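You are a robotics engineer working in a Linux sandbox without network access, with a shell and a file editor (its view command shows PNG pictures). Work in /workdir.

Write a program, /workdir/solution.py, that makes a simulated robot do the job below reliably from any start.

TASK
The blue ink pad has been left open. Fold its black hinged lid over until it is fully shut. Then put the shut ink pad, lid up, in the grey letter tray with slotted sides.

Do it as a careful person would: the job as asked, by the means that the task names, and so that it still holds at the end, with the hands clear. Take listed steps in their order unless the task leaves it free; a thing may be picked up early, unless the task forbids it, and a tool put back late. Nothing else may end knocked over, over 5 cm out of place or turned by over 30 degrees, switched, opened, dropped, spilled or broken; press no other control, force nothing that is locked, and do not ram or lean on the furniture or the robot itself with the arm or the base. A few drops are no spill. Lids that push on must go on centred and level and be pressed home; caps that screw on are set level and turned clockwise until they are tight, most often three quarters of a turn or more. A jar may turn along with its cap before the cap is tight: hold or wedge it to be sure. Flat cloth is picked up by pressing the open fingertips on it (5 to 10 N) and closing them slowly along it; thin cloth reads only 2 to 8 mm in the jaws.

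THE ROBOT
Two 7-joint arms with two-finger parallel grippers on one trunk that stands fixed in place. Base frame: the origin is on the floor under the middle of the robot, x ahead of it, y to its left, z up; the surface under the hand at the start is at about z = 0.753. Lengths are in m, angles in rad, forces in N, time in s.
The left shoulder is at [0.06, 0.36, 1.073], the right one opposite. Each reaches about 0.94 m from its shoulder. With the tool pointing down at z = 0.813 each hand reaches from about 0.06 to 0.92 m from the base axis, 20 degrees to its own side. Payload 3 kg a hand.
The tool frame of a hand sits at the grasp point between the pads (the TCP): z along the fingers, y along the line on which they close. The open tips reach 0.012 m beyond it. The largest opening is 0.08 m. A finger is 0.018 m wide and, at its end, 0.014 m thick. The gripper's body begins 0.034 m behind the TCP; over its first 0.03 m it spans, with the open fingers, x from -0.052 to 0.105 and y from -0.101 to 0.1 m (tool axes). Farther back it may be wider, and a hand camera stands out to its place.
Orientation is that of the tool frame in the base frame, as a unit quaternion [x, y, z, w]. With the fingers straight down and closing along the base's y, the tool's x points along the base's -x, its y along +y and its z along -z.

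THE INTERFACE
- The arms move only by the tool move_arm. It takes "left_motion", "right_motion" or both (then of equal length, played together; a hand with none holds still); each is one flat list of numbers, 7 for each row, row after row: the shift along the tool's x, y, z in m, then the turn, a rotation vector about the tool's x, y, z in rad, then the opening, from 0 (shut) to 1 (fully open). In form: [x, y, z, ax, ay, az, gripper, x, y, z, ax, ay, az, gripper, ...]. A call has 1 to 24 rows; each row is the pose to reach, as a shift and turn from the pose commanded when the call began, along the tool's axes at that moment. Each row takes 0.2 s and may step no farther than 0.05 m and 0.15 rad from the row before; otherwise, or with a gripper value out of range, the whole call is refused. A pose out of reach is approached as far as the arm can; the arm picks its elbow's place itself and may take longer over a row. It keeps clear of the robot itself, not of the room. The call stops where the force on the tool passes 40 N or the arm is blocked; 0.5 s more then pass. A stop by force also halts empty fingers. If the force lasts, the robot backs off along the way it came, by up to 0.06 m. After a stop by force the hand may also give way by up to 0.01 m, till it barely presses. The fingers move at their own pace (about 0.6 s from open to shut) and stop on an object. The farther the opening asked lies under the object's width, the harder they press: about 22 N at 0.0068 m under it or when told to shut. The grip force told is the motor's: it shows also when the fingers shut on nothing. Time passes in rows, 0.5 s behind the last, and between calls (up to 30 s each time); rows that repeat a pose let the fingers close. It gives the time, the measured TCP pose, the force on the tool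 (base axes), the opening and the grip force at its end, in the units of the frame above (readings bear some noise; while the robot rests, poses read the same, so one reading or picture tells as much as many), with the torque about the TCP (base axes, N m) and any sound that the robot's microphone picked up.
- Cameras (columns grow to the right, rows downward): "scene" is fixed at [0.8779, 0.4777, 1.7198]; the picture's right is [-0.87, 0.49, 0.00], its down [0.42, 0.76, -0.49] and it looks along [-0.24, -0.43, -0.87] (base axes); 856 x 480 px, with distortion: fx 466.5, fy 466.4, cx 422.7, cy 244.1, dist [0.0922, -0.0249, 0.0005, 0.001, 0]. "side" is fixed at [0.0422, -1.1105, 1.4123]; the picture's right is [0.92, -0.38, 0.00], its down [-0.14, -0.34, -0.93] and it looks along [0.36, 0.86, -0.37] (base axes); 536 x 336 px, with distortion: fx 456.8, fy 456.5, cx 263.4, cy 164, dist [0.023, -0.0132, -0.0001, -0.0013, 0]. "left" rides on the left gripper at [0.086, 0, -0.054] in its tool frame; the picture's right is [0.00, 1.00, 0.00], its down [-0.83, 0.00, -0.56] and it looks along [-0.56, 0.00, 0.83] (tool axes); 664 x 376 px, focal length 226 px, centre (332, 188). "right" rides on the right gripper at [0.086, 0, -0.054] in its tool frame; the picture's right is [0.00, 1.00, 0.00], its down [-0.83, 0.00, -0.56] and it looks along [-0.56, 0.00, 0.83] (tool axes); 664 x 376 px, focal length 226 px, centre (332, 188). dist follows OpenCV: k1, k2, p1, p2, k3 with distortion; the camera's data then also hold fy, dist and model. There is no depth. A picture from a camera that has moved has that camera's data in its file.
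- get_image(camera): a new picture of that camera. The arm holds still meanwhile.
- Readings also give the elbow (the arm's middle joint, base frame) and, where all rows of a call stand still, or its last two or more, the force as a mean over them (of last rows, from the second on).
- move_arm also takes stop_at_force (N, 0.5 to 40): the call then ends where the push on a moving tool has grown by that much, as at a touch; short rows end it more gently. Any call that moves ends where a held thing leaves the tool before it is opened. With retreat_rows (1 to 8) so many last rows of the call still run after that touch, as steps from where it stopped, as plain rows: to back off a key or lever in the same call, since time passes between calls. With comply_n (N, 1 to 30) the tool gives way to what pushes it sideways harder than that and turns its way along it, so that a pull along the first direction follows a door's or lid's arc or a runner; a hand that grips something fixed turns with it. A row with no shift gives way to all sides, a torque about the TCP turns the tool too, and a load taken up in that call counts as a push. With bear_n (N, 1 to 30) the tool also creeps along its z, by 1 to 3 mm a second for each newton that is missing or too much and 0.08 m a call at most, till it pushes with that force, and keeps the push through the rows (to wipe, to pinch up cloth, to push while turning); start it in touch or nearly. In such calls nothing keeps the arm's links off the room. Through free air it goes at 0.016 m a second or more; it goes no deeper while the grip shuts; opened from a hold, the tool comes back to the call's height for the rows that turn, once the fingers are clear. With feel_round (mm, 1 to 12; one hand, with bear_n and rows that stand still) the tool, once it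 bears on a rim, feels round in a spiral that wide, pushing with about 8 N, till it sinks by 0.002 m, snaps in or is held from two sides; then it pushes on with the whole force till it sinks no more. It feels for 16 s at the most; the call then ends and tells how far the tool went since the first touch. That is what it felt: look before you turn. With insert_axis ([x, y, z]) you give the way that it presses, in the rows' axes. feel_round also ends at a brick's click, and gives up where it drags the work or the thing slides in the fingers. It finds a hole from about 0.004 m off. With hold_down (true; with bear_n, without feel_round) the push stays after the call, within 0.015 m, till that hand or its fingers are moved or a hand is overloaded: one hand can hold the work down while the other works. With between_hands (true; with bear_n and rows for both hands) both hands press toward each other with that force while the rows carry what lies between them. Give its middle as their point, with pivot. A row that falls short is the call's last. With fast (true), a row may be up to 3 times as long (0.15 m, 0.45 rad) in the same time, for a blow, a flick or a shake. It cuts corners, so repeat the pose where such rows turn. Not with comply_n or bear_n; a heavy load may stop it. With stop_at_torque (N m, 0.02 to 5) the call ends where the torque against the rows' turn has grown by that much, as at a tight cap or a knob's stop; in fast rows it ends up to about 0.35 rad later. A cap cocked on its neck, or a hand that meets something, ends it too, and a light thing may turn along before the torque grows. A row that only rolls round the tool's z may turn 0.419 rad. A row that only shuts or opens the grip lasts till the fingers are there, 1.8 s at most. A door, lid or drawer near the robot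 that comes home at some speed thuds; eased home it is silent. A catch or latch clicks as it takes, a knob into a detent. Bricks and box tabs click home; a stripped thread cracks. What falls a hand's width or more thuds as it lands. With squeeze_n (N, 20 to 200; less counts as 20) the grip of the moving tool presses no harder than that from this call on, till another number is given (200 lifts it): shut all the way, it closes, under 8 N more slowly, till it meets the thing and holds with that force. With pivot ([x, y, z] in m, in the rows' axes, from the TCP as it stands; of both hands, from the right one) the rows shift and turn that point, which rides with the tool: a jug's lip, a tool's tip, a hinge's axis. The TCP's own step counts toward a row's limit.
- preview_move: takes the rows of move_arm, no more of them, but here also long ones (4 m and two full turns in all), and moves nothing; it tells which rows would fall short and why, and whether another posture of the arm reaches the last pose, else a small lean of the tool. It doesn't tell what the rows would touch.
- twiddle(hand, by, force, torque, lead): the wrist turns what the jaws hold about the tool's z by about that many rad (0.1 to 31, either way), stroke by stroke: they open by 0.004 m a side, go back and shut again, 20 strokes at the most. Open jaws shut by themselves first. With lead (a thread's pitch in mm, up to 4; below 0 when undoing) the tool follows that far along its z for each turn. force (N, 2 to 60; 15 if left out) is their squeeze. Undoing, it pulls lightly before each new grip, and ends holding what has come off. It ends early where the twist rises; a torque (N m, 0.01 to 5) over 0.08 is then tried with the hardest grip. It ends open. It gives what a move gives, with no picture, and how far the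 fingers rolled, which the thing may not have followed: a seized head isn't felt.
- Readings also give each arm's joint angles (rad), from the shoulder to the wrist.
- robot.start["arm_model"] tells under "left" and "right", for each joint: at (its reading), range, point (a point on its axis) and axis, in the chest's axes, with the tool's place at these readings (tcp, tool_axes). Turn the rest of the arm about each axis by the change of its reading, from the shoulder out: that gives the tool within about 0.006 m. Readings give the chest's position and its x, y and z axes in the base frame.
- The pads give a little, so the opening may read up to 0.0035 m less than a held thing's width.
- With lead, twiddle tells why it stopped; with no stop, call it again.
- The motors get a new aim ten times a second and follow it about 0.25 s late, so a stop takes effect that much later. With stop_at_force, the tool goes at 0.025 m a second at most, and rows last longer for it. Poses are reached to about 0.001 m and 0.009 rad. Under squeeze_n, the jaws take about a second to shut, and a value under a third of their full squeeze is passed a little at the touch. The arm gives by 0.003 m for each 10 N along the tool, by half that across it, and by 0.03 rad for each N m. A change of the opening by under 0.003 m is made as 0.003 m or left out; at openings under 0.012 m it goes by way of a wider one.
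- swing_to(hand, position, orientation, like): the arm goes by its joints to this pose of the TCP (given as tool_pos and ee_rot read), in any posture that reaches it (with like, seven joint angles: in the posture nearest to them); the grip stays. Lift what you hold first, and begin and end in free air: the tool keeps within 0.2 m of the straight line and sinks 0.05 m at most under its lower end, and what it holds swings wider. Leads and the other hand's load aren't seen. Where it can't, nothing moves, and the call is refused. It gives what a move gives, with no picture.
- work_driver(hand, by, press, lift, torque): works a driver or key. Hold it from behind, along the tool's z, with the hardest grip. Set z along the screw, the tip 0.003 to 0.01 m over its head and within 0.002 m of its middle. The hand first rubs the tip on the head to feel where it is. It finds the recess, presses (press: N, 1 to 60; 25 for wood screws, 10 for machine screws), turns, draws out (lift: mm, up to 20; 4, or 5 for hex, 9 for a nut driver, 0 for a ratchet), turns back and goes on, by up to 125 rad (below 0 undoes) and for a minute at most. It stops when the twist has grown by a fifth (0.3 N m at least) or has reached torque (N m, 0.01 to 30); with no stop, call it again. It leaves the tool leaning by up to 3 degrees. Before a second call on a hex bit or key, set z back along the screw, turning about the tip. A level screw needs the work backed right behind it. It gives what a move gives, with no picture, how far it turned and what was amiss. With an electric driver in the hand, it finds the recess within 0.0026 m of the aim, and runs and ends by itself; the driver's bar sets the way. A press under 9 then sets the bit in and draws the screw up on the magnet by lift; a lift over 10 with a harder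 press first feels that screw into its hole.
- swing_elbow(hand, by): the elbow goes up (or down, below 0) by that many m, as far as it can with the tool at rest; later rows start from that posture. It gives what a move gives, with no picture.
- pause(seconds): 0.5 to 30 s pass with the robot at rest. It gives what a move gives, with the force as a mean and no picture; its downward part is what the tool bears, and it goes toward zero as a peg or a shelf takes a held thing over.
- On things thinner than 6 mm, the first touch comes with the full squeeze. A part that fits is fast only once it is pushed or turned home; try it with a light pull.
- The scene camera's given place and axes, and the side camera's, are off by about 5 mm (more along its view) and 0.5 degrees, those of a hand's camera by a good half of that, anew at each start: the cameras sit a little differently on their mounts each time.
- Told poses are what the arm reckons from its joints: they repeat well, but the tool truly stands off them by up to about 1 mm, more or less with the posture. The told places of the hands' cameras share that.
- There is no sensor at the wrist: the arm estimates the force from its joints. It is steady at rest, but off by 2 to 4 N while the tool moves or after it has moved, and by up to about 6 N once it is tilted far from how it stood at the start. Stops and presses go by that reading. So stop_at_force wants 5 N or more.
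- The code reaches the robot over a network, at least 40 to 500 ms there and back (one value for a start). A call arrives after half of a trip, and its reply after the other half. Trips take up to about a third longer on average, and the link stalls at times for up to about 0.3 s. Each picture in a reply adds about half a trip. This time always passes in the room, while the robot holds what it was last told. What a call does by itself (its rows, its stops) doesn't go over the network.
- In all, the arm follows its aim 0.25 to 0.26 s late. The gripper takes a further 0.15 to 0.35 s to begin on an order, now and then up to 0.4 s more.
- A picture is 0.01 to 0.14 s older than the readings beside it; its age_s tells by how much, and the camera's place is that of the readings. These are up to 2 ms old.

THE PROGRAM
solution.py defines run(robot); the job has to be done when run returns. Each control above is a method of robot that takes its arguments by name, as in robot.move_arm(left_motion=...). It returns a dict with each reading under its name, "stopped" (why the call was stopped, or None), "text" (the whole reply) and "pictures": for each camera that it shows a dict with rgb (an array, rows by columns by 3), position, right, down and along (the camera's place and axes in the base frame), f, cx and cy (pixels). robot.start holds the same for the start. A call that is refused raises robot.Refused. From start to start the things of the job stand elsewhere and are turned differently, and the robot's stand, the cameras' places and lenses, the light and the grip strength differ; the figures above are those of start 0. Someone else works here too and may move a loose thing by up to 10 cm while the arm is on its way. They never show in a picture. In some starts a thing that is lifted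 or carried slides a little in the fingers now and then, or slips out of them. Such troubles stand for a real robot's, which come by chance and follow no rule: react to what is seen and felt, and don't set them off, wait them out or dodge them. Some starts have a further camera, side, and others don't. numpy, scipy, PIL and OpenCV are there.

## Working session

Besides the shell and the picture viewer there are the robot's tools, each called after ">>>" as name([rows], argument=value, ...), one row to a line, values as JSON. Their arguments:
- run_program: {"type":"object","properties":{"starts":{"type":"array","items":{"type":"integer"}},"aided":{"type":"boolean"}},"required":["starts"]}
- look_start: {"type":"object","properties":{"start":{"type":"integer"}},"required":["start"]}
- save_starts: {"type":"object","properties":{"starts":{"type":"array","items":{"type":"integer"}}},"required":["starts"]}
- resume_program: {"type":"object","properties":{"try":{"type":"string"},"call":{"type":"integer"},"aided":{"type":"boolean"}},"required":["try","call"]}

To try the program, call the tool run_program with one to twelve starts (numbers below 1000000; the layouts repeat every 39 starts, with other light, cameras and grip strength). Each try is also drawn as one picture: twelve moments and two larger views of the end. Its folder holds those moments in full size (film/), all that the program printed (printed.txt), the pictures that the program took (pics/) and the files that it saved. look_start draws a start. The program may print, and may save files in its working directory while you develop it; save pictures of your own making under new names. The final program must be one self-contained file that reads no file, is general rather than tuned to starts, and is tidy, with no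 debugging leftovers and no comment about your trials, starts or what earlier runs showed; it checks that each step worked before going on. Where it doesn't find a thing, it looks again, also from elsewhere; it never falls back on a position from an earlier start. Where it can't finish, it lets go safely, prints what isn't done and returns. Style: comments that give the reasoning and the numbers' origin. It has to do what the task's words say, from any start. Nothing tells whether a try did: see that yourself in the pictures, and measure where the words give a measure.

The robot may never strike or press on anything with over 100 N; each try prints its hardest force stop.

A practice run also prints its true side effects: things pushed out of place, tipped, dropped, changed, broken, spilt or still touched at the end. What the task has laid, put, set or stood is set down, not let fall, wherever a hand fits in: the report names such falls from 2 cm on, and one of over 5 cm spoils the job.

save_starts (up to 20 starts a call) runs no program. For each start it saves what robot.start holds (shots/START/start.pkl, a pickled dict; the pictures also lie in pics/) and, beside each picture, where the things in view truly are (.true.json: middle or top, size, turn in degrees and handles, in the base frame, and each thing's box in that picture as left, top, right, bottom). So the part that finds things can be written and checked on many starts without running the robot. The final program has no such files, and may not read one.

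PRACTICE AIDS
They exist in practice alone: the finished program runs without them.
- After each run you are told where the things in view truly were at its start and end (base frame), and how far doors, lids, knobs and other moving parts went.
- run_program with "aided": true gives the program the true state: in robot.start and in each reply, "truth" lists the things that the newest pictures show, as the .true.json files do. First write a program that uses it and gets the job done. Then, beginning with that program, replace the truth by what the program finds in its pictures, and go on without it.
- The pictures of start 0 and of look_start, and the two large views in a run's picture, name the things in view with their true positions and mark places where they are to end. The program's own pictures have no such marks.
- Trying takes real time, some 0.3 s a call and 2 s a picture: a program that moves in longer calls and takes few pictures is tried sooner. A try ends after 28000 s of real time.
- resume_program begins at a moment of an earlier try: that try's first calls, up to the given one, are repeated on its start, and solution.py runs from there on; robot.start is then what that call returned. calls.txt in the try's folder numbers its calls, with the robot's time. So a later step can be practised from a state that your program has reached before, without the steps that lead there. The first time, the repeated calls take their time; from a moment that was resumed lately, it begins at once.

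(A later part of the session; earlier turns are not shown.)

```bash
cd /workdir && cat src/d_arm.py
```

```text
# ---------------------------------------------------------------------------
# The arms
# ---------------------------------------------------------------------------

# A hand's pose is (x, y, z, yaw, tilt). The jaws always close level. Yaw is the
# bearing of the tool's x, the camera's side; tilt swings the fingers from straight
# down towards that side, which lifts the camera.
TILT = 4

TIP = 0.012                             # the fingertips reach this far beyond the TCP
FINGER_HALF = 0.009
JAWS = 0.08
PUSHING = 0.02                          # jaws together, but not squeezing each other
CAMERA = np.array([0.086, 0.0, -0.0545])

# The hand as boxes in the tool's frame, each from corner to corner: the open fingers,
# the body, a block on its back, the camera and the wrist.
HAND_BOXES = np.array([[(-0.010, -0.062, -0.034), (0.010, 0.062, 0.012)],
                       [(-0.031, -0.102, -0.110), (0.031, 0.102, -0.034)],
                       [(-0.053, -0.020, -0.085), (0.000, 0.020, -0.045)],
                       [(0.000, -0.030, -0.100), (0.125, 0.030, -0.040)],
                       [(-0.050, -0.050, -0.210), (0.050, 0.050, -0.110)]])

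# From the arm model: the wrist's centre lies this far behind and beside the TCP,
# and gets at most 0.719 m from the shoulder.
WRIST_BEHIND, WRIST_BESIDE = 0.207, 0.088
EASY_REACH, FULL_REACH = 0.70, 0.715

# The TCP's height over the desk on the way. The tallest things there are 0.1 m high.
TRAVEL_HEIGHT = 0.14


class Setback(Exception):
    """A step did not work; look again and go on from what is seen."""


class Stuck(Exception):
    """The job cannot be finished."""


def hand_at(point, yaw, tilt):
    return np.r_[point[:3], yaw, tilt]


def raised(hand, by):
    return hand + (0, 0, by, 0, 0)


def alike(hand, other, slack):
    """Whether two poses differ by less than slack, at the TCP and 0.15 m from it."""
    return max(np.linalg.norm(hand[:3] - other[:3]), 0.15 * np.linalg.norm(wrap(hand[3:] - other[3:]))) < slack


def tool_axes(hand):
    ahead, tilt = heading(hand[YAW]), hand[TILT]
    x = ahead * np.cos(tilt) + UP * np.sin(tilt)
    z = ahead * np.sin(tilt) - UP * np.cos(tilt)
    return np.column_stack([x, np.cross(z, x), z])


def clearance(hand, points, boxes=HAND_BOXES):
    """How far the hand in this pose stays from the points; below 0 if it meets one."""
    local = ((points - hand[:3]) @ tool_axes(hand)).T[..., None]
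    return np.maximum(boxes[:, 0].T[:, None] - local, local - boxes[:, 1].T[:, None]).max(0).min(initial=1)


class Arm:
    def __init__(self, robot, name):
        self.robot, self.name = robot, name
        self.side = 1 if name == "left" else -1
        self.shoulder = np.add(robot.start["chest position"],
                               robot.start["arm_model"][name]["point"][0])
        self.jaws = 1.0
        self.clicked = False
        self.finger_views, self.mount_error = [], np.zeros(3)
        self.take(robot.start)

    def take(self, reply):
        tcp = np.array(reply[f"{self.name}_tool_pos"])
        self.axes = Rotation.from_quat(reply[f"{self.name}_ee_rot"]).as_matrix()
        self.hand = self.unwound(hand_at(tcp, bearing(self.axes[:, 1]) + np.pi / 2,
                                         np.arctan2(self.axes[2, 0], -self.axes[2, 2])))
        self.opening = reply[f"{self.name}_opening"]
        self.force = np.array(reply[f"{self.name}_contact_force"])
        self.clicked |= any(line.startswith("heard") and "click" in line
                            for line in reply["text"].splitlines())

    def holds_pad(self):
        """The soft tips make the opening read up to 0.0035 m under the true width."""
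        return self.jaws == 0 and abs(self.opening - PAD_SIZE[1]) < 0.005

    def roll(self, hand):
        """About how far the last joint is from mid-range, where the camera faces the
        shoulder less 45 degrees. It goes 2.86 rad either way."""
        return wrap(hand[YAW] - bearing(self.shoulder - hand[:3]) + self.side * np.pi / 4)

    def unwound(self, hand):
        """The same pose with the yaw counted so that turning to it avoids the joint's stop."""
        middle = bearing(hand[:3] - self.shoulder) + np.pi - self.side * np.pi / 4
        return hand_at(hand, middle + self.roll(hand), hand[TILT])

    def stretch(self, hand):
        """The distance from shoulder to wrist that this pose needs."""
        z = tool_axes(hand)[:, 2]
        back = self.shoulder - hand[:3] + WRIST_BEHIND * z
        return np.hypot(back @ z, np.linalg.norm(back - (back @ z) * z) - WRIST_BESIDE)

    def strain(self, *hands):
        """0 for poses at ease, 1 to 5 near the joints' limits, inf beyond them."""
        worst = 0.0
        for hand in hands:
            stretch, roll = self.stretch(hand), abs(self.roll(hand)) / 2.5
            if not 0.27 < stretch < FULL_REACH or roll > 1:
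                return np.inf
            worst = max(worst, ((stretch - 0.5) / 0.2) ** 2 + 3 * ramp(stretch, EASY_REACH, FULL_REACH) + roll ** 4)
        return worst

    def send(self, rows, **options):
        flat = [float(value) for row in rows for value in (*row, self.jaws)]
        reply = self.robot.move_arm(**{f"{self.name}_motion": flat}, **options)
        self.take(reply)
        return not reply["stopped"]

    def move(self, *hands, step=0.04, **options):
        """Go through these poses by at most step a row. False if stopped on the way."""
        path, last = [], self.hand
        for hand in map(self.unwound, hands):
            change = hand - last
            count = np.ceil(max(np.linalg.norm(change[:3]) / step, np.linalg.norm(change[3:]) / 0.13, 1))
            path += list(np.linspace(last, hand, int(count) + 1)[1:])
            last = hand
        loaded = self.holds_pad()
        for first in range(0, len(path), 24):
            if np.linalg.norm(path[first][:3] - self.hand[:3]) > step + 0.008:
                return False
            rows = [np.r_[(hand[:3] - self.hand[:3]) @ self.axes,
                          Rotation.from_matrix(self.axes.T @ tool_axes(hand)).as_rotvec()]
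                    for hand in path[first:first + 24]]
            if not self.send(rows, **options) or (loaded and not self.holds_pad()):
                return False
        return True

    def creep(self, hand, force):
        """Move at 4 mm/s, so that the arm's lag adds little to the force. True at a touch."""
        return not self.move(hand, step=0.0008, stop_at_force=force)

    def set_jaws(self, jaws):
        self.jaws = jaws
        self.send(np.zeros((2, 6)), squeeze_n=45)

    def is_at(self, hand):
        return alike(hand, self.hand, 0.006)

    def travel(self, hand, height):
        """Go to a pose by way of this height, with the jaws empty."""
        over = [raised(h, max(height - h[Z], 0)) for h in (self.hand, hand)]
        if not self.move(*over) or not self.is_at(over[1]):
            # A straight line can run a joint into its stop where another posture gets there.
            self.take(self.robot.swing_to(
                hand=self.name, position=over[1][:3].tolist(),
                orientation=Rotation.from_matrix(tool_axes(hand)).as_quat().tolist()))
        if not self.is_at(hand) and not (self.move(hand, step=0.02) and self.is_at(hand)):
            raise Setback(f"the {self.name} hand did not get where it was sent")

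    def look(self, picture=None):
        """A view from the hand. Its camera sits some millimetres off its told place, more
        than the jaws have to spare round the pad; the open fingers show by how much."""
        view = View(picture or self.robot.get_image(camera=self.name)["pictures"][self.name])
        tcp = view.eye - self.axes @ CAMERA
        if self.opening > JAWS - 0.001 and len(self.finger_views) < 4:
            # Several pictures are fitted at once, as light and background can mislead in one.
            riding = copy(view)
            riding.eye, riding.axes, riding.clear = CAMERA, view.axes @ self.axes, view.clear.copy()
            self.finger_views.append(riding)
            self.mount_error = best_of(
                fit(self.finger_views, finger_model, pose_of(*guess), pose_of(0.005, 0.005, 0.005))
                for guess in product((-0.004, 0.004), repeat=3))[0][:3]
        view.eye = view.eye + self.axes @ self.mount_error
        fingers = [((0, side * (self.opening / 2 + out), z), half) for side in (-1, 1)
                   for out, z, half in ((0.008, 0.002, (0.01, 0.007, 0.011)),
                                        (0.017, -0.025, (0.012, 0.013, 0.018)))]
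        view.hide([Box(tcp + self.axes @ at, self.axes, np.array(half)) for at, half in fingers])
        return view
```

```bash
cd /workdir && sed -n 1,310p src/e_job.py
```

```text
# ---------------------------------------------------------------------------
# The job
# ---------------------------------------------------------------------------

# A way to hold the pad by its long sides: the hand's tilt, and how far the fingers are
# from the pad's middle towards the camera's side.
Hold = namedtuple("Hold", "tilt ahead")

# A tilt of 33 degrees reaches 0.08 m farther than fingers straight down, which the tray
# needs; it also lifts the camera over the tray's walls and points it straight down.
# The other holds are for a pad in a tight place; beyond them the hand meets pad or desk.
BEST_HOLD, FARTHEST_HOLD = Hold(33 * DEG, 0.0), Hold(40 * DEG, 0.0)
TILTS = np.array([-11, 0, 11, 22, 33, 40]) * DEG
HOLDS = [Hold(*hold) for hold in product(TILTS, (-0.04, -0.02, 0.0, 0.02, 0.04))]

# A true outline scores 0.4 to 0.8; wood grain and shadows stay under 0.25, but the
# open pad or the tray, whose models have many edges, can score 0.37 in a wrong pose.
FOUND, SURELY_FOUND = 0.3, 0.4

# The part of the desk that the arms reach, as a circle.
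WORK_MIDDLE, WORK_RADIUS = (0.65, 0.0), 0.55

# Heights over a grip pose: the fingertips 0.01 m over the lid, and the pad's underside
# clear of the stamp and the tray's rim even when it has slid down in the fingers.
HOVER, CARRY = SHUT_TOP + 0.009, 0.095

# The pad's way keeps half the hand's width and a margin from the stamp.
STAMP_BERTH = 0.125

# Three rounds of looking and acting do the job when nothing goes wrong; each slip costs another.
ROUNDS = 30

# One way of doing a step: the arm, poses that it goes through, a cost, and the step's own details.
Option = namedtuple("Option", "arm hands cost details", defaults=(0, None))


def is_leaning(pad):
    """Half on the pad of slips it slopes by 6 degrees, which counts as flat."""
    return axes_of(pad)[2, 2] < np.cos(12 * DEG)


def room_in_tray(tray, pad):
    """The least gap between the pad and the tray's walls; below 0 if it is not inside."""
    corners = np.array(list(product((-0.5, 0.5), repeat=2))) * PAD_SIZE @ axes_of(pad)[:, :2].T
    local = (pad[:3] + corners - tray[:3]) @ axes_of(tray)
    return np.min(TRAY_SIZE / 2 - TRAY_WALL - abs(local[:, :2]))


def tray_points(tray):
    """Points on the tray's walls. The one farthest from the robot may have the room's
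    wall right behind it, so it is taken as tall."""
    corners = np.array([(-1, -1), (1, -1), (1, 1), (-1, 1), (-1, -1)]) * (TRAY_SIZE - TRAY_WALL) / 2
    corners = tray[:3] + corners @ axes_of(tray)[:, :2].T
    heights = [TRAY_LIP, TRAY_RIM, TRAY_RIM, TRAY_RIM]
    heights[np.argmax((corners[:-1] + corners[1:])[:, :2] @ tray[:2])] = 0.2
    return np.concatenate([np.linspace(a, b, 30) + z * UP for a, b, top in zip(corners, corners[1:], heights)
                           for z in np.arange(top, 0, -0.02)])


def stamp_points(stamp):
    """Points on a cone round the stamp, since its turn is not known for sure."""
    levels = np.linspace((STAMP_BLOCK[0] / 2, STAMP_BLOCK[2]), (KNOB_RADIUS, KNOB_HEIGHT + KNOB_RADIUS), 4)
    return np.array([stamp[:3] + radius * heading(angle) + z * UP
                     for radius, z in levels for angle in np.arange(12) * np.pi / 6])


def lid_pusher(pad, angle, turn, aside, overlap=0.012):
    """The pose of upright, shut fingers that push the lid, at this angle, from behind.
    While it leans back, its edge rides on their side; past upright, their tips ride on
    its back. Either way they reach past the edge by the overlap. The hand is turned
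    against the pad by turn, and shifted along the hinge by aside."""
    along, outward = np.array([(0, -np.cos(angle), np.sin(angle)), (0, np.sin(angle), np.cos(angle))])
    tips = HINGE + LID_LENGTH * along + LID_DEPTH * outward - overlap * (UP if angle > np.pi / 2 else along)
    tcp = (aside, tips[Y] + FINGER_HALF, max(tips[Z], 0.004) + TIP)
    return hand_at(pad[:3] + axes_of(pad) @ tcp, pad[YAW] + turn, 0)


def grip_on(pad, hold):
    """The hand's pose for this hold, with the camera towards the pad's x and the
    fingertips' lowest corner 1.5 mm over the pad's underside."""
    axes, slant = axes_of(pad), hold.tilt + pad[PITCH]
    height = TIP * np.cos(slant) + FINGER_HALF * abs(np.sin(slant)) + 0.0015
    return hand_at(pad[:3] + axes @ (hold.ahead, 0, height), bearing(axes[:, 1]) - np.pi / 2, hold.tilt)


def levelled(pad, hold):
    """The hold once the pad is turned level, or as near to that as the hand may tilt."""
    return hold._replace(tilt=np.clip(hold.tilt + pad[PITCH], TILTS[0], TILTS[-1]))


class Job:
    def __init__(self, robot):
        self.robot = robot
        self.arms = [Arm(robot, "left"), Arm(robot, "right")]
        self.desk = DESK_GUESS
        self.pad = self.tray = self.stamp = None
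        self.hint = None            # where to look for the pad first
        self.false_alarms = 0
        self.tried = []             # hand poses chosen since a step last worked
        self.landings = []          # where the pad lay after falling into the tray
        self.tray_in_doubt = False
        self.latched = False
        self.set_down = False       # the pad was last let go lying flat, not lost on the way
        pictures = robot.start["pictures"]
        self.first_views = ([View(pictures["scene"]) if "scene" in pictures else self.scene()]
                            + [arm.look(pictures.get(arm.name)) for arm in self.arms])

    def scene(self):
        return View(self.robot.get_image(camera="scene")["pictures"]["scene"])

    def on_desk(self, place):
        return np.r_[place[:2], self.desk]

    def obstacles(self):
        """Points on the things that the hand has to keep clear of, as far as they are known."""
        things = ((self.tray, tray_points), (self.stamp, stamp_points))
        return np.concatenate([np.zeros((0, 3))] + [points(pose) for pose, points in things if pose is not None])

    # -- Choosing and moving a hand ------------------------------------------

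    def ranked(self, options):
        """The options that are in reach and clear of things, the best first. Changing arms
        takes time, under 0.02 m of room is a risk, and what went wrong more than once is
        likely to do so again; all three count as a strain."""
        obstacles, rated = self.obstacles(), []
        for option in options:
            arm, hands, cost, _ = option
            tries = sum(arm is other and alike(hand, hands[0], 0.012) for other, hand in self.tried)
            cost += arm.strain(*hands) + 1.5 * (arm is not self.arm) + tries * (tries - 1)
            if np.isfinite(cost):
                room = min(clearance(hand, obstacles) for hand in hands)
                if room > TRAY_WALL:
                    rated.append((cost + 6 * ramp(room, 0.02, 0), option))
        return [option for _, option in sorted(rated, key=lambda pair: pair[0])]

    def choose(self, options):
        """Take the best option, and clear the other arm away for it."""
        for option in self.ranked(options):
            self.arm = option.arm
            self.tried.append((option.arm, option.hands[0]))
            self.make_room(option.hands[0])
            return option
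        raise Setback("neither hand gets to the place")

    def make_room(self, place):
        """Fold the idle arm up, swung outwards till it is two hands' widths from place."""
        idle = self.arms[self.arm is self.arms[0]]
        for swing in idle.side * np.arange(0, 80, 15) * DEG:
            rest = hand_at(idle.shoulder + 0.33 * heading(swing) + 0.08 * UP, swing + np.pi, 0)
            if apart(rest, place) > 0.45:
                break
        if idle.hand[Z] < rest[Z] - 0.02 or apart(idle.hand, place) < min(apart(rest, place), 0.45) - 0.04:
            idle.travel(rest, self.desk + TRAVEL_HEIGHT + 0.04)

    def look_at(self, place, distance=0.25):
        """A view of a place on the desk from above."""
        place = self.on_desk(place)
        sight = np.array([-0.375, 0.0, 0.927])      # tool axes: mid-picture, above the fingers
        options = []
        for arm, tilt, turn in product(self.arms, (15 * DEG, 33 * DEG), np.arange(-4, 4) * np.pi / 4):
            hand = hand_at(place, arm.hand[YAW] + turn, tilt)
            hand[:3] -= tool_axes(hand) @ (CAMERA + distance * sight)
            options.append(Option(arm, [hand], np.linalg.norm((arm.unwound(hand) - arm.hand)[3:])))
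        arm, (hand,), *_ = self.choose(options)
        arm.jaws = 1.0
        arm.travel(hand, self.desk + TRAVEL_HEIGHT)
        return arm.look()

    def views_over(self, places, distance=0.25):
        """(place, view) for the given places, then for a grid over the whole work area."""
        for place in chain(places, product((0.4, 0.6, 0.8), (-0.35, 0.0, 0.3))):
            try:
                yield self.on_desk(place), self.look_at(place, distance)
            except Setback:
                continue

    # -- Finding things ------------------------------------------------------

    def find_tray(self):
        """The scene camera is too coarsely placed to set the pad down by; it only
        helps to pick the tray out."""
        fits = search_tray(self.first_views, self.on_desk(WORK_MIDDLE), WORK_RADIUS)
        tray, score = best_of(fits[1:])
        if score > SURELY_FOUND:
            self.tray = tray
        else:
            self.seek_tray([best_of(fits)[0]] if fits else [])

    def seek_tray(self, places):
        for place, view in self.views_over(places, 0.33):
            tray, score = best_of(search_tray([view], place, 0.25))
            if score > SURELY_FOUND:
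                self.tray = tray
                return
        raise Stuck("the letter tray was not found")

    def confirm_tray(self, view):
        """Refine the tray's pose by a close view. False if it is not seen there."""
        tray, score = fit_tray(view, self.tray, 0.012)
        if score < 0.5:             # a fit that is off by one slot scores up to 0.47
            tray, score = best_of([(tray, score + 0.05), *search_tray([view], self.on_desk(self.tray), 0.12)])
        if score > SURELY_FOUND:
            self.tray = tray
        return score > SURELY_FOUND

    def find_stamp(self, view):
        """Look for it on the way from pad to tray; if it is elsewhere it does not matter."""
        stamp, score = search_stamp([*self.first_views, view], self.on_desk((self.pad + self.tray) / 2), 0.25)
        if score > FOUND and apart(stamp, self.pad) > PAD_SIZE[1]:
            self.stamp = stamp

    def pad_places(self):
        """Likely places of the pad, the cheapest to come by first."""
        if self.hint is not None:
            yield self.hint
        views = self.first_views if self.hint is None else [self.arm.look(), self.scene()]
        for face in (LID_FACE, FELT_FACE) if self.latched else (FELT_FACE, LID_FACE):
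            yield from find_rectangles(views, pose_of(*WORK_MIDDLE, self.desk), WORK_RADIUS, 0.004, face, 3)

    def pad_in_view(self, view, place):
        """The pad's pose if it lies near place, however its lid stands; else None."""
        opened, open_score = search_open_pad(view, place, 0.16)
        pad, score = search_shut_pad(view, place, 0.16)
        # The inside of an open lid looks much like a shut pad, so the felt counts for more.
        if open_score > max(SURELY_FOUND, 0.75 * score):
            return opened
        if self.latched and not self.set_down and apart(place, self.tray) < 0.3:
            # It may have fallen on the tray's wall. With two more angles free any fit gains
            # a little, and one to the tray's own edges and shadows can score 0.46.
            leaning, leaning_score = search_leaning_pad(view, place, self.tray)
            if leaning_score > max(score + 0.04, 0.52) and is_leaning(leaning):
                return leaning
        if score > FOUND:
            if self.pad is not None:
                # The outline does not show the hinge's side; it is where it was last seen.
                pad[YAW] = self.pad[YAW] + wrap(pad[YAW] - self.pad[YAW], np.pi)
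            return pad
        if self.pad is not None and not self.latched:
            # A lid that stands ajar hides most of the felt.
            ajar, score = fit_open_pad(view, pose_of(*self.pad[:LID], 35 * DEG),
                                       pose_of(0.008, 0.008, 0.005, 5 * DEG, lid=15 * DEG))
            if score > SURELY_FOUND:
                return ajar
        return None

    def find_pad(self):
        """Look till the pad is found, and return the view that shows it."""
        for place, view in self.views_over(self.pad_places()):
            pad = self.pad_in_view(view, place)
            if pad is None:
                continue
            if self.pad is None:
                self.desk = pad[Z]
            elif apart(pad, self.pad) > 0.008:
                self.false_alarms = 0
            self.pad = self.hint = pad
            self.latched &= pad[LID] == 0
            return view
        raise Stuck("the ink pad was not found")

    def confirm_pad(self, slack):
        """Check from where the hand is that nobody has moved the pad, and refine its pose."""
        view = self.arm.look()
        lean = 4 * DEG * is_leaning(self.pad)
        spread = pose_of(slack / 2, slack / 2, 0.004, 3 * DEG, lean, lean)
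        if self.pad[LID] > 0:
            pad, score = fit_open_pad(view, self.pad, spread + pose_of(lid=slack / 2 / LID_LENGTH))
        else:
            pad, score = fit_shut_pad(view, self.pad, spread)
        if score > FOUND and apart(pad, self.pad) < slack:
            self.pad = self.hint = pad
        elif self.false_alarms < 2:
            # After two alarms with the pad found unmoved, it is the view that is poor.
            self.false_alarms += 1
            raise Setback("the ink pad is not where it was")

    def pad_in_tray(self):
        return not is_leaning(self.pad) and room_in_tray(self.tray, self.pad) > -0.01

    # -- Shutting the lid ----------------------------------------------------

    def pushes(self):
        """(arm, turn, aside, cost) for each way of pushing the lid. The fingers push with
        a flat flank; the camera's is better, as the pad stays in sight. Off the middle
        they could spin the pad, so that is only for getting past something beside it."""
        for arm, turn, aside in product(self.arms, (-np.pi / 2, np.pi / 2), (0.0, -0.03, 0.03)):
            yield arm, turn, aside, (turn > 0) + 3 * (aside != 0)

    def fold_lid(self):
        pad, options = self.pad, []
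        back = heading(pad[YAW] + np.pi / 2)
        upright = np.pi / 2
        for arm, *push, cost in self.pushes():
            behind = lid_pusher(pad, max(pad[LID], upright), *push, 0.02)
            behind[:3] += 0.018 * back
            # A trailing camera has to be tipped up to see the lid from above it.
            above = hand_at(np.r_[behind[:2], pad[Z] + TRAVEL_HEIGHT], behind[YAW], (push[0] > 0) * 20 * DEG)
            sweep = [lid_pusher(pad, angle * DEG, *push) for angle in (25, 0)]
            options.append(Option(arm, [above, behind, *sweep], cost, push))
        arm, (above, behind, *_), _, push = self.choose(options)

        arm.jaws = PUSHING
        arm.travel(above, self.desk + TRAVEL_HEIGHT)
        self.confirm_pad(0.008)
        if not arm.move(behind, step=0.004, stop_at_force=8) and arm.hand[Z] > behind[Z] + 0.008:
            raise Setback("the fingers met something behind the lid")

        if pad[LID] > upright:
            # The edge sticks to the rubber, so a level push would only shove the light pad
```

```bash
cd /workdir && sed -n 310,610p src/e_job.py
```

```text
            # The edge sticks to the rubber, so a level push would only shove the light pad
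            # along. The fingers climb more than the edge has to, and lift it by friction.
            arm.move(lid_pusher(pad, pad[LID], *push, 0.02), lid_pusher(pad, upright, *push, 0.009),
                     step=0.008)
            self.pad = pad + pose_of(*-0.004 * back, lid=upright + 4 * DEG - pad[LID])
            self.confirm_pad(0.014)

        # The catch begins to resist at 3 degrees; the last 18 are left to a slow touch.
        arm.clicked = False
        arm.move(*(lid_pusher(self.pad, angle, *push) for angle in np.linspace(82, 18, 9) * DEG),
                 step=0.012, stop_at_force=10)
        shut = lid_pusher(self.pad, 0, *push)
        if apart(arm.hand, shut) > 0.015:
            raise Setback("the lid resisted on the way")
        self.press_home(shut)

    def press_lid(self):
        """For a lid that lies down but is not known to have clicked shut."""
        arm, (shut,), *_ = self.choose(Option(arm, [lid_pusher(self.pad, 0, *push)], cost)
                                       for arm, *push, cost in self.pushes())
        arm.jaws, arm.clicked = PUSHING, False
        arm.travel(raised(shut, 0.025), self.desk + TRAVEL_HEIGHT)
        self.press_home(shut)

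    def press_home(self, shut):
        """Press near the free edge, harder and harder, till the catch takes (25 N at most).
        The arm gives by 0.3 mm for each newton, and the lid's height is good to 0.01 m."""
        arm = self.arm
        for force in (6, 12, 20, 28):
            touched = arm.creep(raised(shut, -0.01 - 0.0003 * force), force)
            if arm.clicked:
                break
            if not touched:
                raise Setback("the fingers missed the lid")
        # A lid that bears the whole press lying flat, with no click, was home already.
        self.latched = arm.clicked or abs(arm.hand[Z] - shut[Z]) < 0.006

    # -- Where to grip the pad and where to put it -----------------------------

    def grips(self):
        """Options for gripping the pad, with the pad counted from the matching end and the hold."""
        for pad in (self.pad, turned_round(self.pad)):
            lid = pad[:3] + np.linspace((-0.055, 0, SHUT_TOP), (0.055, 0, SHUT_TOP), 12) @ axes_of(pad).T
            for hold in HOLDS:
                grip = grip_on(pad, hold)
                # Level jaws cannot span a pad that leans sideways.
                if abs(pad[ROLL]) > 20 * DEG or clearance(grip, lid, HAND_BOXES[1:]) < 0.002:
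                    continue
                # A hold near the middle is the surest, and one that needs little turning the quickest.
                cost = 4 * abs(hold.tilt + pad[PITCH] - BEST_HOLD.tilt) + 60 * abs(hold.ahead)
                for arm in self.arms:
                    turn = abs(wrap(grip[YAW] - bearing(self.tray[:3] - arm.shoulder)))
                    yield Option(arm, [grip, raised(grip, CARRY)], cost + 0.5 * turn, (pad, hold))

    def tray_spot(self, arm, hold):
        """The hand's pose to set the pad down in the tray clear of its walls (or None), and
        its ease from 0 to 3. Room is worth less the more there is, and nothing beyond 0.03 m.
        The tray's ends are used only if the reach calls for it, since one of them is open."""
        tray, obstacles, spots = self.tray, self.obstacles(), []
        axes = axes_of(tray)
        for yaw in tray[YAW] + np.arange(4) * np.pi / 2:
            offset = grip_on(pose_of(yaw=yaw), hold)
            for x, y in product(np.linspace(-0.06, 0.06, 41), np.linspace(-0.12, 0.12, 13)):
                place = tray[:3] + axes @ (x, y, TRAY_FLOOR)
                hand = offset + (*place, 0, 0)
                strain = arm.strain(hand, raised(hand, CARRY))
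                if np.isfinite(strain):
                    room = min(clearance(hand, obstacles), room_in_tray(tray, pose_of(*place, yaw)))
                    # A pad that fell into the tray is given a new place, not left where it landed.
                    new = all(apart(place, landing) > PAD_SIZE[0] / 2 for landing in self.landings)
                    if room > TRAY_WALL:
                        spots.append((hand, 1 + new + np.sqrt(ramp(room, 0, 0.03)) - 0.1 * strain - 30 * y ** 2))
        return best_of(spots)

    def desk_spot(self, hold, taker):
        """The hand's pose to leave the pad on a bare place of the desk, turned so that
        the taker, which reaches the tray, can get the best hold of it there."""
        cells = level_grid(self.on_desk(self.pad), 0.45, 0.004)
        local = (cells - self.pad[:3]) @ axes_of(self.pad)
        bare = np.all(abs(local[..., :2]) < PAD_SIZE / 2 + 0.015, -1)
        for view in (*self.first_views, self.arm.look(), self.scene()):
            bare |= bare_desk(view, cells)
        # Pad and open fingers cover a square of 0.15 m.
        clutter = ndimage.uniform_filter(1.0 - bare, 38, mode="constant", cval=1)
        obstacles, spots = self.obstacles(), []
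        for place, cluttered in zip(cells[::5, ::5].reshape(-1, 3), clutter[::5, ::5].ravel()):
            pad = pose_of(*place, bearing(place - taker.shoulder))
            taken = grip_on(pad, BEST_HOLD)
            if cluttered > 0.5 or taker.stretch(taken) > EASY_REACH - 0.03 or clearance(taken, obstacles) < 0.03:
                continue
            for given in (grip_on(pad, hold), grip_on(turned_round(pad), hold)):
                strain = self.arm.strain(given, raised(given, CARRY)) + taker.strain(taken)
                if np.isfinite(strain) and clearance(given, obstacles) > 0.03:
                    spots.append((given, -3 * cluttered - apart(place, self.pad) - 0.03 * strain))
        return best_of(spots)[0]

    def plan_move(self, ease):
        """Choose a grip and where to go with it: into the tray if any grip gets there, else
        to the desk for a new hold. Ease tells how well each arm reaches into the tray.
        Returns (pad, hold, spot, whether that is in the tray), or None."""
        options = self.ranked(one._replace(cost=one.cost - 8 * ease[one.arm]) for one in self.grips())
        for option in options:
            if ease[option.arm]:
                spot, _ = self.tray_spot(option.arm, levelled(*option.details))
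                if spot is not None:
                    return *self.choose([option]).details, spot, True
        for option in self.ranked(self.grips())[:3]:
            spot = self.desk_spot(levelled(*self.choose([option]).details), max(ease, key=ease.get))
            if spot is not None:
                return *option.details, spot, False
        return None

    # -- Moving the pad ------------------------------------------------------

    def pick_up(self, hold):
        """Grip and lift the pad. Returns the pose in which it was gripped."""
        arm = self.arm
        hover = HOVER / max(np.cos(self.pad[PITCH]), 0.5)
        arm.jaws = 1.0
        arm.travel(raised(grip_on(self.pad, hold), hover), self.desk + TRAVEL_HEIGHT)
        # The jaws have 4 mm to spare on each side, so aim by a look from right above the lid.
        self.confirm_pad(0.01)
        grip = grip_on(self.pad, hold)
        arm.move(raised(grip, hover - 0.005), step=0.005)
        if not arm.move(grip, step=0.0012, stop_at_force=6):
            # Half of the pad's side is enough to hold it by, should a tip land on the slips.
            if arm.hand[Z] > grip[Z] + SHUT_TOP / 2:
                raise Setback("a finger came down on something")
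            arm.move(raised(arm.hand, 0.001))
        arm.set_jaws(0.0)
        if not arm.holds_pad():
            raise Setback("the jaws did not close on the ink pad")
        self.tried, self.set_down = [], False
        self.carry(raised(grip, CARRY), step=0.02)
        return grip

    def carry(self, *hands, **options):
        """Move with the pad. False if stopped by a touch."""
        free = self.arm.move(*hands, **options)
        self.hint = self.arm.hand
        if not self.arm.holds_pad():
            raise Setback("the ink pad slipped out of the fingers")
        return free

    def carry_over(self, spot):
        """Take the lifted pad to above a spot. It is turned before it comes near the tray,
        so that it crosses the wall squarely, and it goes round the stamp, not over it."""
        start = self.arm.hand
        end = raised(spot, max(CARRY, start[Z] - spot[Z]))
        way = np.linspace(start[:3], end[:3], 50)
        via = way[np.argmax(np.r_[apart(way[1:].T, self.tray) < 0.3, True])]
        if self.stamp is not None:
            gaps = apart(way.T, self.stamp)
            if gaps.min() < min(STAMP_BERTH, gaps[0], gaps[-1]):
                via = way[np.argmin(gaps)]
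                via += (STAMP_BERTH - gaps.min()) * heading(bearing(via - self.stamp[:3]))
        self.make_room(spot)
        self.carry(hand_at(via, *end[3:]), end)

    def put_down(self, spot):
        """Lower the pad till it rests, and only then let go."""
        arm = self.arm
        self.carry(raised(spot, SHUT_TOP + 0.003), step=0.005, stop_at_force=7)
        # An early stop is either noise in the force or a pad that has slid or swivelled in
        # the fingers. A firmer push gets past the first and lays the second flat.
        for force in (5, 9, 13):
            touched = not self.carry(raised(spot, -0.008), step=0.001, stop_at_force=force)
            if not touched or arm.hand[Z] < spot[Z] + 0.005:
                break
        if arm.hand[Z] > spot[Z] + SHUT_TOP:
            raise Setback("something is in the way of setting the ink pad down")
        arm.set_jaws(1.0)
        arm.move(raised(arm.hand, HOVER), step=0.008)

    def put_in_tray(self, hold, spot):
        arm = self.arm
        for _ in range(3):
            self.carry_over(spot)
            view = arm.look()
            # The pad hides part of the view; the margins allow for its having slid.
            under = arm.hand[:3] - grip_on(pose_of(yaw=spot[YAW]), hold)[:3]
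            held = shut_box(pose_of(*under, spot[YAW]))
            view.hide([held._replace(half=held.half + (0.008, 0.003, 0.003))])
            spot = self.tray_spot(arm, hold)[0] if self.confirm_tray(view) else None
            if spot is None:
                self.tray_in_doubt = True
                raise Setback("the letter tray is not where it was")
            if apart(spot, arm.hand) < 0.03:
                break
        self.carry(raised(spot, TRAY_RIM + 0.01), step=0.015)
        self.put_down(spot)

    def drag_pad(self):
        """No grip fits the pad where it lies: put the fingertips on its lid, draw it clear
        and turn it square to the tray. Their rubber holds better than its underside does."""
        pad, across = self.pad, axes_of(self.tray)[:, 0]
        if self.pad_in_tray():
            shift = across * np.clip((self.tray[:3] - pad[:3]) @ across, -0.06, 0.06)
        else:
            obstacles = self.obstacles()
            shift = 0.06 * heading(bearing(pad[:3] - obstacles[np.argmin(apart(obstacles.T, pad))]))
        turn = wrap(self.tray[YAW] - pad[YAW], np.pi)
        lid = pad[:3] + SHUT_TOP * axes_of(pad)[:, 2]
        options = []
        for arm, yaw, tilt, off_middle, shifted, turned in product(
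                self.arms, np.arange(24) * 15 * DEG, TILTS[1::3], (0, 1), (1, 0.5), (1, 0.6, 0.3)):
            start = grip_on(pose_of(*lid + off_middle * shift / 3, yaw), Hold(tilt, 0))
            end = start + (*shifted * shift, turned * turn, 0)
            options.append(Option(arm, [start, (start + end) / 2, end], 2 * off_middle - 3 * shifted - 10 * turned))
        if not self.ranked(options):
            raise Stuck("neither hand gets at the ink pad")
        arm, (start, _, end), *_ = self.choose(options)
        arm.jaws = 0.75             # as wide as still puts both tips on the lid
        arm.travel(raised(start, 0.02), self.desk + TRAVEL_HEIGHT)
        arm.creep(raised(start, -0.008), 5)
        arm.move(raised(end, arm.hand[Z] - end[Z]), step=0.005, bear_n=7)
        self.hint = arm.hand
        self.clear_hand()

    def move_pad(self):
        if self.pad_in_tray():
            self.landings.append(self.pad)
        ease = {arm: self.tray_spot(arm, FARTHEST_HOLD)[1] for arm in self.arms}
        if self.tray_in_doubt or not any(ease.values()):
            self.seek_tray([self.tray])
            self.tray_in_doubt = False
            if not any(self.tray_spot(arm, FARTHEST_HOLD)[1] for arm in self.arms):
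                raise Stuck("neither arm reaches into the letter tray")
            return
        plan = self.plan_move(ease)
        if plan is None:
            self.drag_pad()
            return
        self.pad, hold, spot, in_tray = plan
        grip = self.pick_up(hold)
        try:
            if in_tray:
                self.put_in_tray(levelled(plan[0], hold), spot)
            else:
                self.carry_over(spot)
                self.put_down(spot)
            self.set_down = True
        finally:
            if self.arm.holds_pad():
                # Whatever went wrong, the place it came from is known to take it.
                self.carry(raised(self.arm.hand, grip[Z] + CARRY - self.arm.hand[Z]), step=0.02)
                self.carry_over(grip)
                self.put_down(grip)

    # -- The whole -----------------------------------------------------------

    def next_step(self):
        """Look at the pad and do what it needs next. True once it needs nothing."""
        view = self.find_pad()
        if self.tray is None:
            self.find_tray()
            self.find_stamp(view)
        elif apart(self.pad, self.tray) < 0.3:
            self.confirm_tray(view)
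        if self.pad[LID] > 0:
            self.fold_lid()
        elif not self.latched:
            self.press_lid()
        elif self.set_down and self.pad_in_tray():
            return True
        else:
            self.move_pad()
        self.false_alarms, self.tried = 0, []
        return False

    def clear_hand(self):
        """Let go, and lift the hand straight out of the work."""
        arm = self.arm
        if arm.jaws == 0:
            arm.set_jaws(1.0)
        arm.move(raised(arm.hand, max(self.desk + TRAVEL_HEIGHT - arm.hand[Z], 0)), step=0.02)

    def work(self):
        for _ in range(ROUNDS):
            try:
                if self.next_step():
                    return
            except (Setback, self.robot.Refused) as trouble:
                print(f"Looking again: {trouble}.")
                self.clear_hand()
        raise Stuck("too many steps went wrong")


def run(robot):
    job = Job(robot)
    try:
        job.work()
        print("Done: the ink pad lies shut, lid up, in the letter tray.")
    except Stuck as reason:
        job.clear_hand()
        undone = "the ink pad is not set down in the tray"
        print(f"Not done: {'' if job.latched else 'the lid is not shut and '}{undone}; {reason}.")
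```

```bash
cd /workdir && cat build.sh lg.sh ed.py sm.py show.py; cat inject.py; ls; ls runs | tail -30; cat devwrap.py 2>/dev/null || cat src/devwrap.py
```

```text
#!/bin/bash
cd /workdir; cat src/*.py > solution.py; [ "$1" = dev ] && cat devwrap.py $2 >> solution.py; python3 -c "import solution" && wc -l solution.py
#!/bin/bash
# lg.sh run from to : compact log
sed -n "${2:-1},${3:-999}p" /workdir/runs/$1/out.txt | sed -E "s/ q \[[^]]*\]//; s/ \[\]$//; s/ 0\.0 0\.0 0\.0\)/)/g; s/ 0\.0 0\.0 / /g; s/move_ //; s/[(]'[(]/(/g; s/[)]', /) /g; s/stopped in row ([0-9]+) \([a-z ]*\): the/STOP\1/" | cut -c1-150
def sub(path,a,b,cnt=1):
    s=open(path).read(); assert a in s,(path,a[:60]); open(path,'w').write(s.replace(a,b,cnt))
def between(path,a,b,new):
    s=open(path).read(); i=s.index(a); j=s.index(b,i) if b else len(s); open(path,'w').write(s[:i]+new+s[j:])
A,B,C,D,J=['/workdir/src/'+n+'.py' for n in('a_head','b_view','c_things','d_arm','e_job')]
import sys,glob,re
# one line per try: truth at each picture, with fit scores and setbacks
for d in sum([sorted(glob.glob('runs/'+g)) for g in sys.argv[1:]],[]):
    o=[]
    for l in open(d+'/out.txt'):
        m=re.search(r'PIC (\d+) (\w)\w* TRUE \[(.*), (.*)\] z(\S+) y(\S+) t(\S+) lid(\S+)',l)
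        if m: T=[float(x) for x in m.groups()[2:]]; o.append(f'|{m[1]}{m[2]}'+(f' L{T[5]:.0f}' if T[5]>.5 else '')+(f' T{T[4]:.0f}' if T[4]>7 else '')+(f' @{T[0]},{T[1]},{T[3]:.0f}' if o and o[-1] in('SLIP','DRAG_PAD') else ''))
        elif '*' in l and 'pad' in l.split()[1]:
            m=re.search(r"\('\(([^)]*)\)', ([\d.]+)\)",l)
            if m and (float(m[2])>.2 or 'confirm' in l): q=[float(x) for x in m[1].split()]; o.append('%s%.2f(%.0f,%.0f)'%(l.split()[1].split('_')[1][0],float(m[2]),1000*((q[0]-T[0])**2+(q[1]-T[1])**2)**.5,1000*(q[2]-T[2])))
        elif l.startswith('<< plan'): w=l.split(); o.append(f'[{w[2][0]}{w[4]},{w[6]}]')
        elif 'hardest' in l and 'stopped' in l and 'limit' in l: o.append('FORCE@'+l.split()[0])
        elif l.startswith('!!'): o.append('SLIP' if 'slipped' in l else '!!'+l.split("'")[1][-18:])
        elif l.startswith('>>') and l.split()[1] in('press_lid','desk_spot','drag_pad','put_down'): o.append(l.split()[1].upper())
    print(d[5:],re.sub(r'\|0.*?L9\d o\S+','..',' '.join(o).replace('0.','.'),1).replace('PUT_DOWN','PUT').replace('_PAD','').replace('_SPOT',''))
from dev import *
# show.py out run:idx ...   draws true pad outline
ims=[]
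for a in sys.argv[2:]:
    r,ii=a.split(':'); st,L=pickle.load(open(glob.glob(f'runs/{r}/log.pkl')[0],'rb'))
    for i in ii.split(','):
        e=L[int(i)]; v=View(e['pic'])
        img=np.ascontiguousarray((255*(e['pic']['rgb'][...,::-1]/255.)**.6).astype(np.uint8))
        img=cv2.resize(img,(664,376))
        cv2.putText(img,f'{r} {i}',(5,20),0,0.6,(0,0,255),2); ims.append(img)
while len(ims)%2: ims.append(ims[0]*0)
cv2.imwrite('v/'+sys.argv[1]+'.png',np.vstack([np.hstack(ims[i:i+2]) for i in range(0,len(ims),2)]))

# ---- dev only: let go on purpose near the tray's wall, to test the recovery
ROUNDS=18
DROPS=2; DRANGE=(-0.07,0.09)
_co=Job.carry_over
def _inj(s,spot):
    if not hasattr(s,'rng'): s.rng=np.random.default_rng(int(abs(s.robot.start['left_tool_pos'][0])*1e4)+SEED); s.nd=0
    A=axes_of(s.tray); lx=lambda h:((h[:3]-s.tray[:3])@A)[0]
    if s.nd>=DROPS or abs(lx(spot))>0.12 or abs(lx(s.arm.hand))<0.13:
        if s.nd>=DROPS or abs(lx(spot))>0.12: return _co(s,spot)
        h=raised(spot,CARRY); h[:3]+=A[:,0]*(0.25-lx(spot))+A[:,1]*0.08; s.carry(h)
    s.nd+=1; d=s.rng.uniform(*DRANGE); arm=s.arm; oc=s.carry
    def car(via,end):
        os=arm.send
        def send(rows,**o):
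            flat=[]; j=0.
            for r in rows:
                if j==0 and abs(lx(arm.hand[:3]+arm.axes@r[:3]))-0.125<d: j=1.
                flat+=[*map(float,r),j]
                if sum(flat[6::7])>=2: break
            arm.jaws=j; rep=arm.robot.move_arm(**{arm.name+'_motion':flat}); arm.take(rep); return True
        arm.send=send
        try: return oc(via,end)
        finally: del arm.send
    s.carry=car
    try: _co(s,spot)
    finally: del s.carry
Job.carry_over=_inj
SEED=1
aided1.py
build.sh
dev.py
devwrap.py
ed.py
exp_push.py
fcal.py
inject.py
lay.py
lg.sh
lib0.py
m1.py
mont.py
pics
resume19.py
runs
shots
show.py
sm.py
solution.py
src
src_v1
src_v2
start0
summ.py
t1.py
t10.py
t11.py
t12.py
t13.py
t14.py
t15.py
t16.py
t2.py
t3.py
t4.py
t5.py
t6.py
t7.py
t8.py
t9.py
v
011_start5
012_start1
012_start14
012_start3
012_start6
013_start0
013_start10
013_start11
013_start12
013_start13
013_start15
013_start16
013_start2
013_start4
013_start7
013_start8
013_start9
014_start17
014_start18
014_start19
014_start20
014_start21
014_start22
015_start19
016_start1
016_start23
016_start24
016_start25
016_start26
016_start27

# ---- development logging
import pickle as _pk, traceback as _tb
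_run=run
ROUNDS=14
def run(robot):
    f=open('out.txt','w'); LOG=[]; T={}; G=globals(); cur={}
    def P(*a): print(*a,file=f,flush=True)
    def fp(p): return 'None' if p is None else '(%.4f %.4f %.4f '%tuple(p[:3])+' '.join('%.1f'%(x/DEG) for x in p[3:])+')'
    def upd(r):
        for t in r.get('truth',[]) or []:
            if not (t['name']=='letter tray' and 'top' not in t): T[t['name']]=t
    def ts():
        if 'ink pad' not in T: return ''
        p=T['ink pad']; return f"TRUE {p['centre'][:2]} z{p['foot_top_z'][0]} y{p['yaw']} t{p['tilt']} lid{T.get('ink pad lid',{}).get('now')}"
    class Rb:
        Refused=robot.Refused; start=robot.start
        def __getattr__(s,n):
            def call(**k):
                r=getattr(robot,n)(**k); upd(r); cur['n']=cur.get('n',0)+1
                if n=='get_image':
                    c=k['camera']; a=cur.get('last',robot.start)
                    LOG.append(dict(n=cur['n'],cam=c,pic=r['pictures'][c],truth=dict(T),by=[x.name for x in _tb.extract_stack()][-6:-1],tool=(np.array(a[c+'_tool_pos']),Rotation.from_quat(a[c+'_ee_rot']).as_matrix(),a[c+'_opening']) if c in('left','right') else None))
                    P(cur['n'],'PIC',len(LOG)-1,c,ts())
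                elif 'time' in r:
                    cur['last']=r; h=k.get('hand') or ('left' if 'left_motion' in k else 'right')
                    P(cur['n'],r['time'],n[:5],h[0],r[h+'_tool_pos'],'F',r[h+'_contact_force'],r[h+'_opening'],'q',r[h+'_joint angles'],[x[:70] for x in r['text'].split('chest axes')[1].split('\n')[1:]])
                return r
            return call
    def spy(name):
        o=G[name]
        def w(*a,**k):
            r=o(*a,**k); by=_tb.extract_stack()[-2].name
            if by!='<genexpr>': P('   *',name,by,[(fp(p),round(float(s),2)) for p,s in (r if isinstance(r,list) else [r])])
            return r
        G[name]=w
    for n in ('search_open_pad','search_shut_pad','search_leaning_pad','search_stamp','search_tray','fit_open_pad','fit_shut_pad','fit_tray'): spy(n)
    def spym(name):
        o=getattr(Job,name)
        def w(s,*a,**k):
            P('>>',name)
            try: r=o(s,*a,**k)
            except Exception as e: P('!!',name,repr(e)[:150]); raise
            if name=='plan_move' and r: P('<< plan',s.arm.name,'tilt %.0f ahead %.2f'%(r[1].tilt/DEG,r[1].ahead),fp(r[2]),r[3])
            return r
        setattr(Job,name,w)
    for n in ('fold_lid','press_lid','pick_up','put_down','put_in_tray','desk_spot','plan_move','drag_pad'):
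        if hasattr(Job,n): spym(n)
    upd(robot.start)
    try: _run(Rb())
    finally: _pk.dump((robot.start,LOG),open('log.pkl','wb')); P('END',ts())
```

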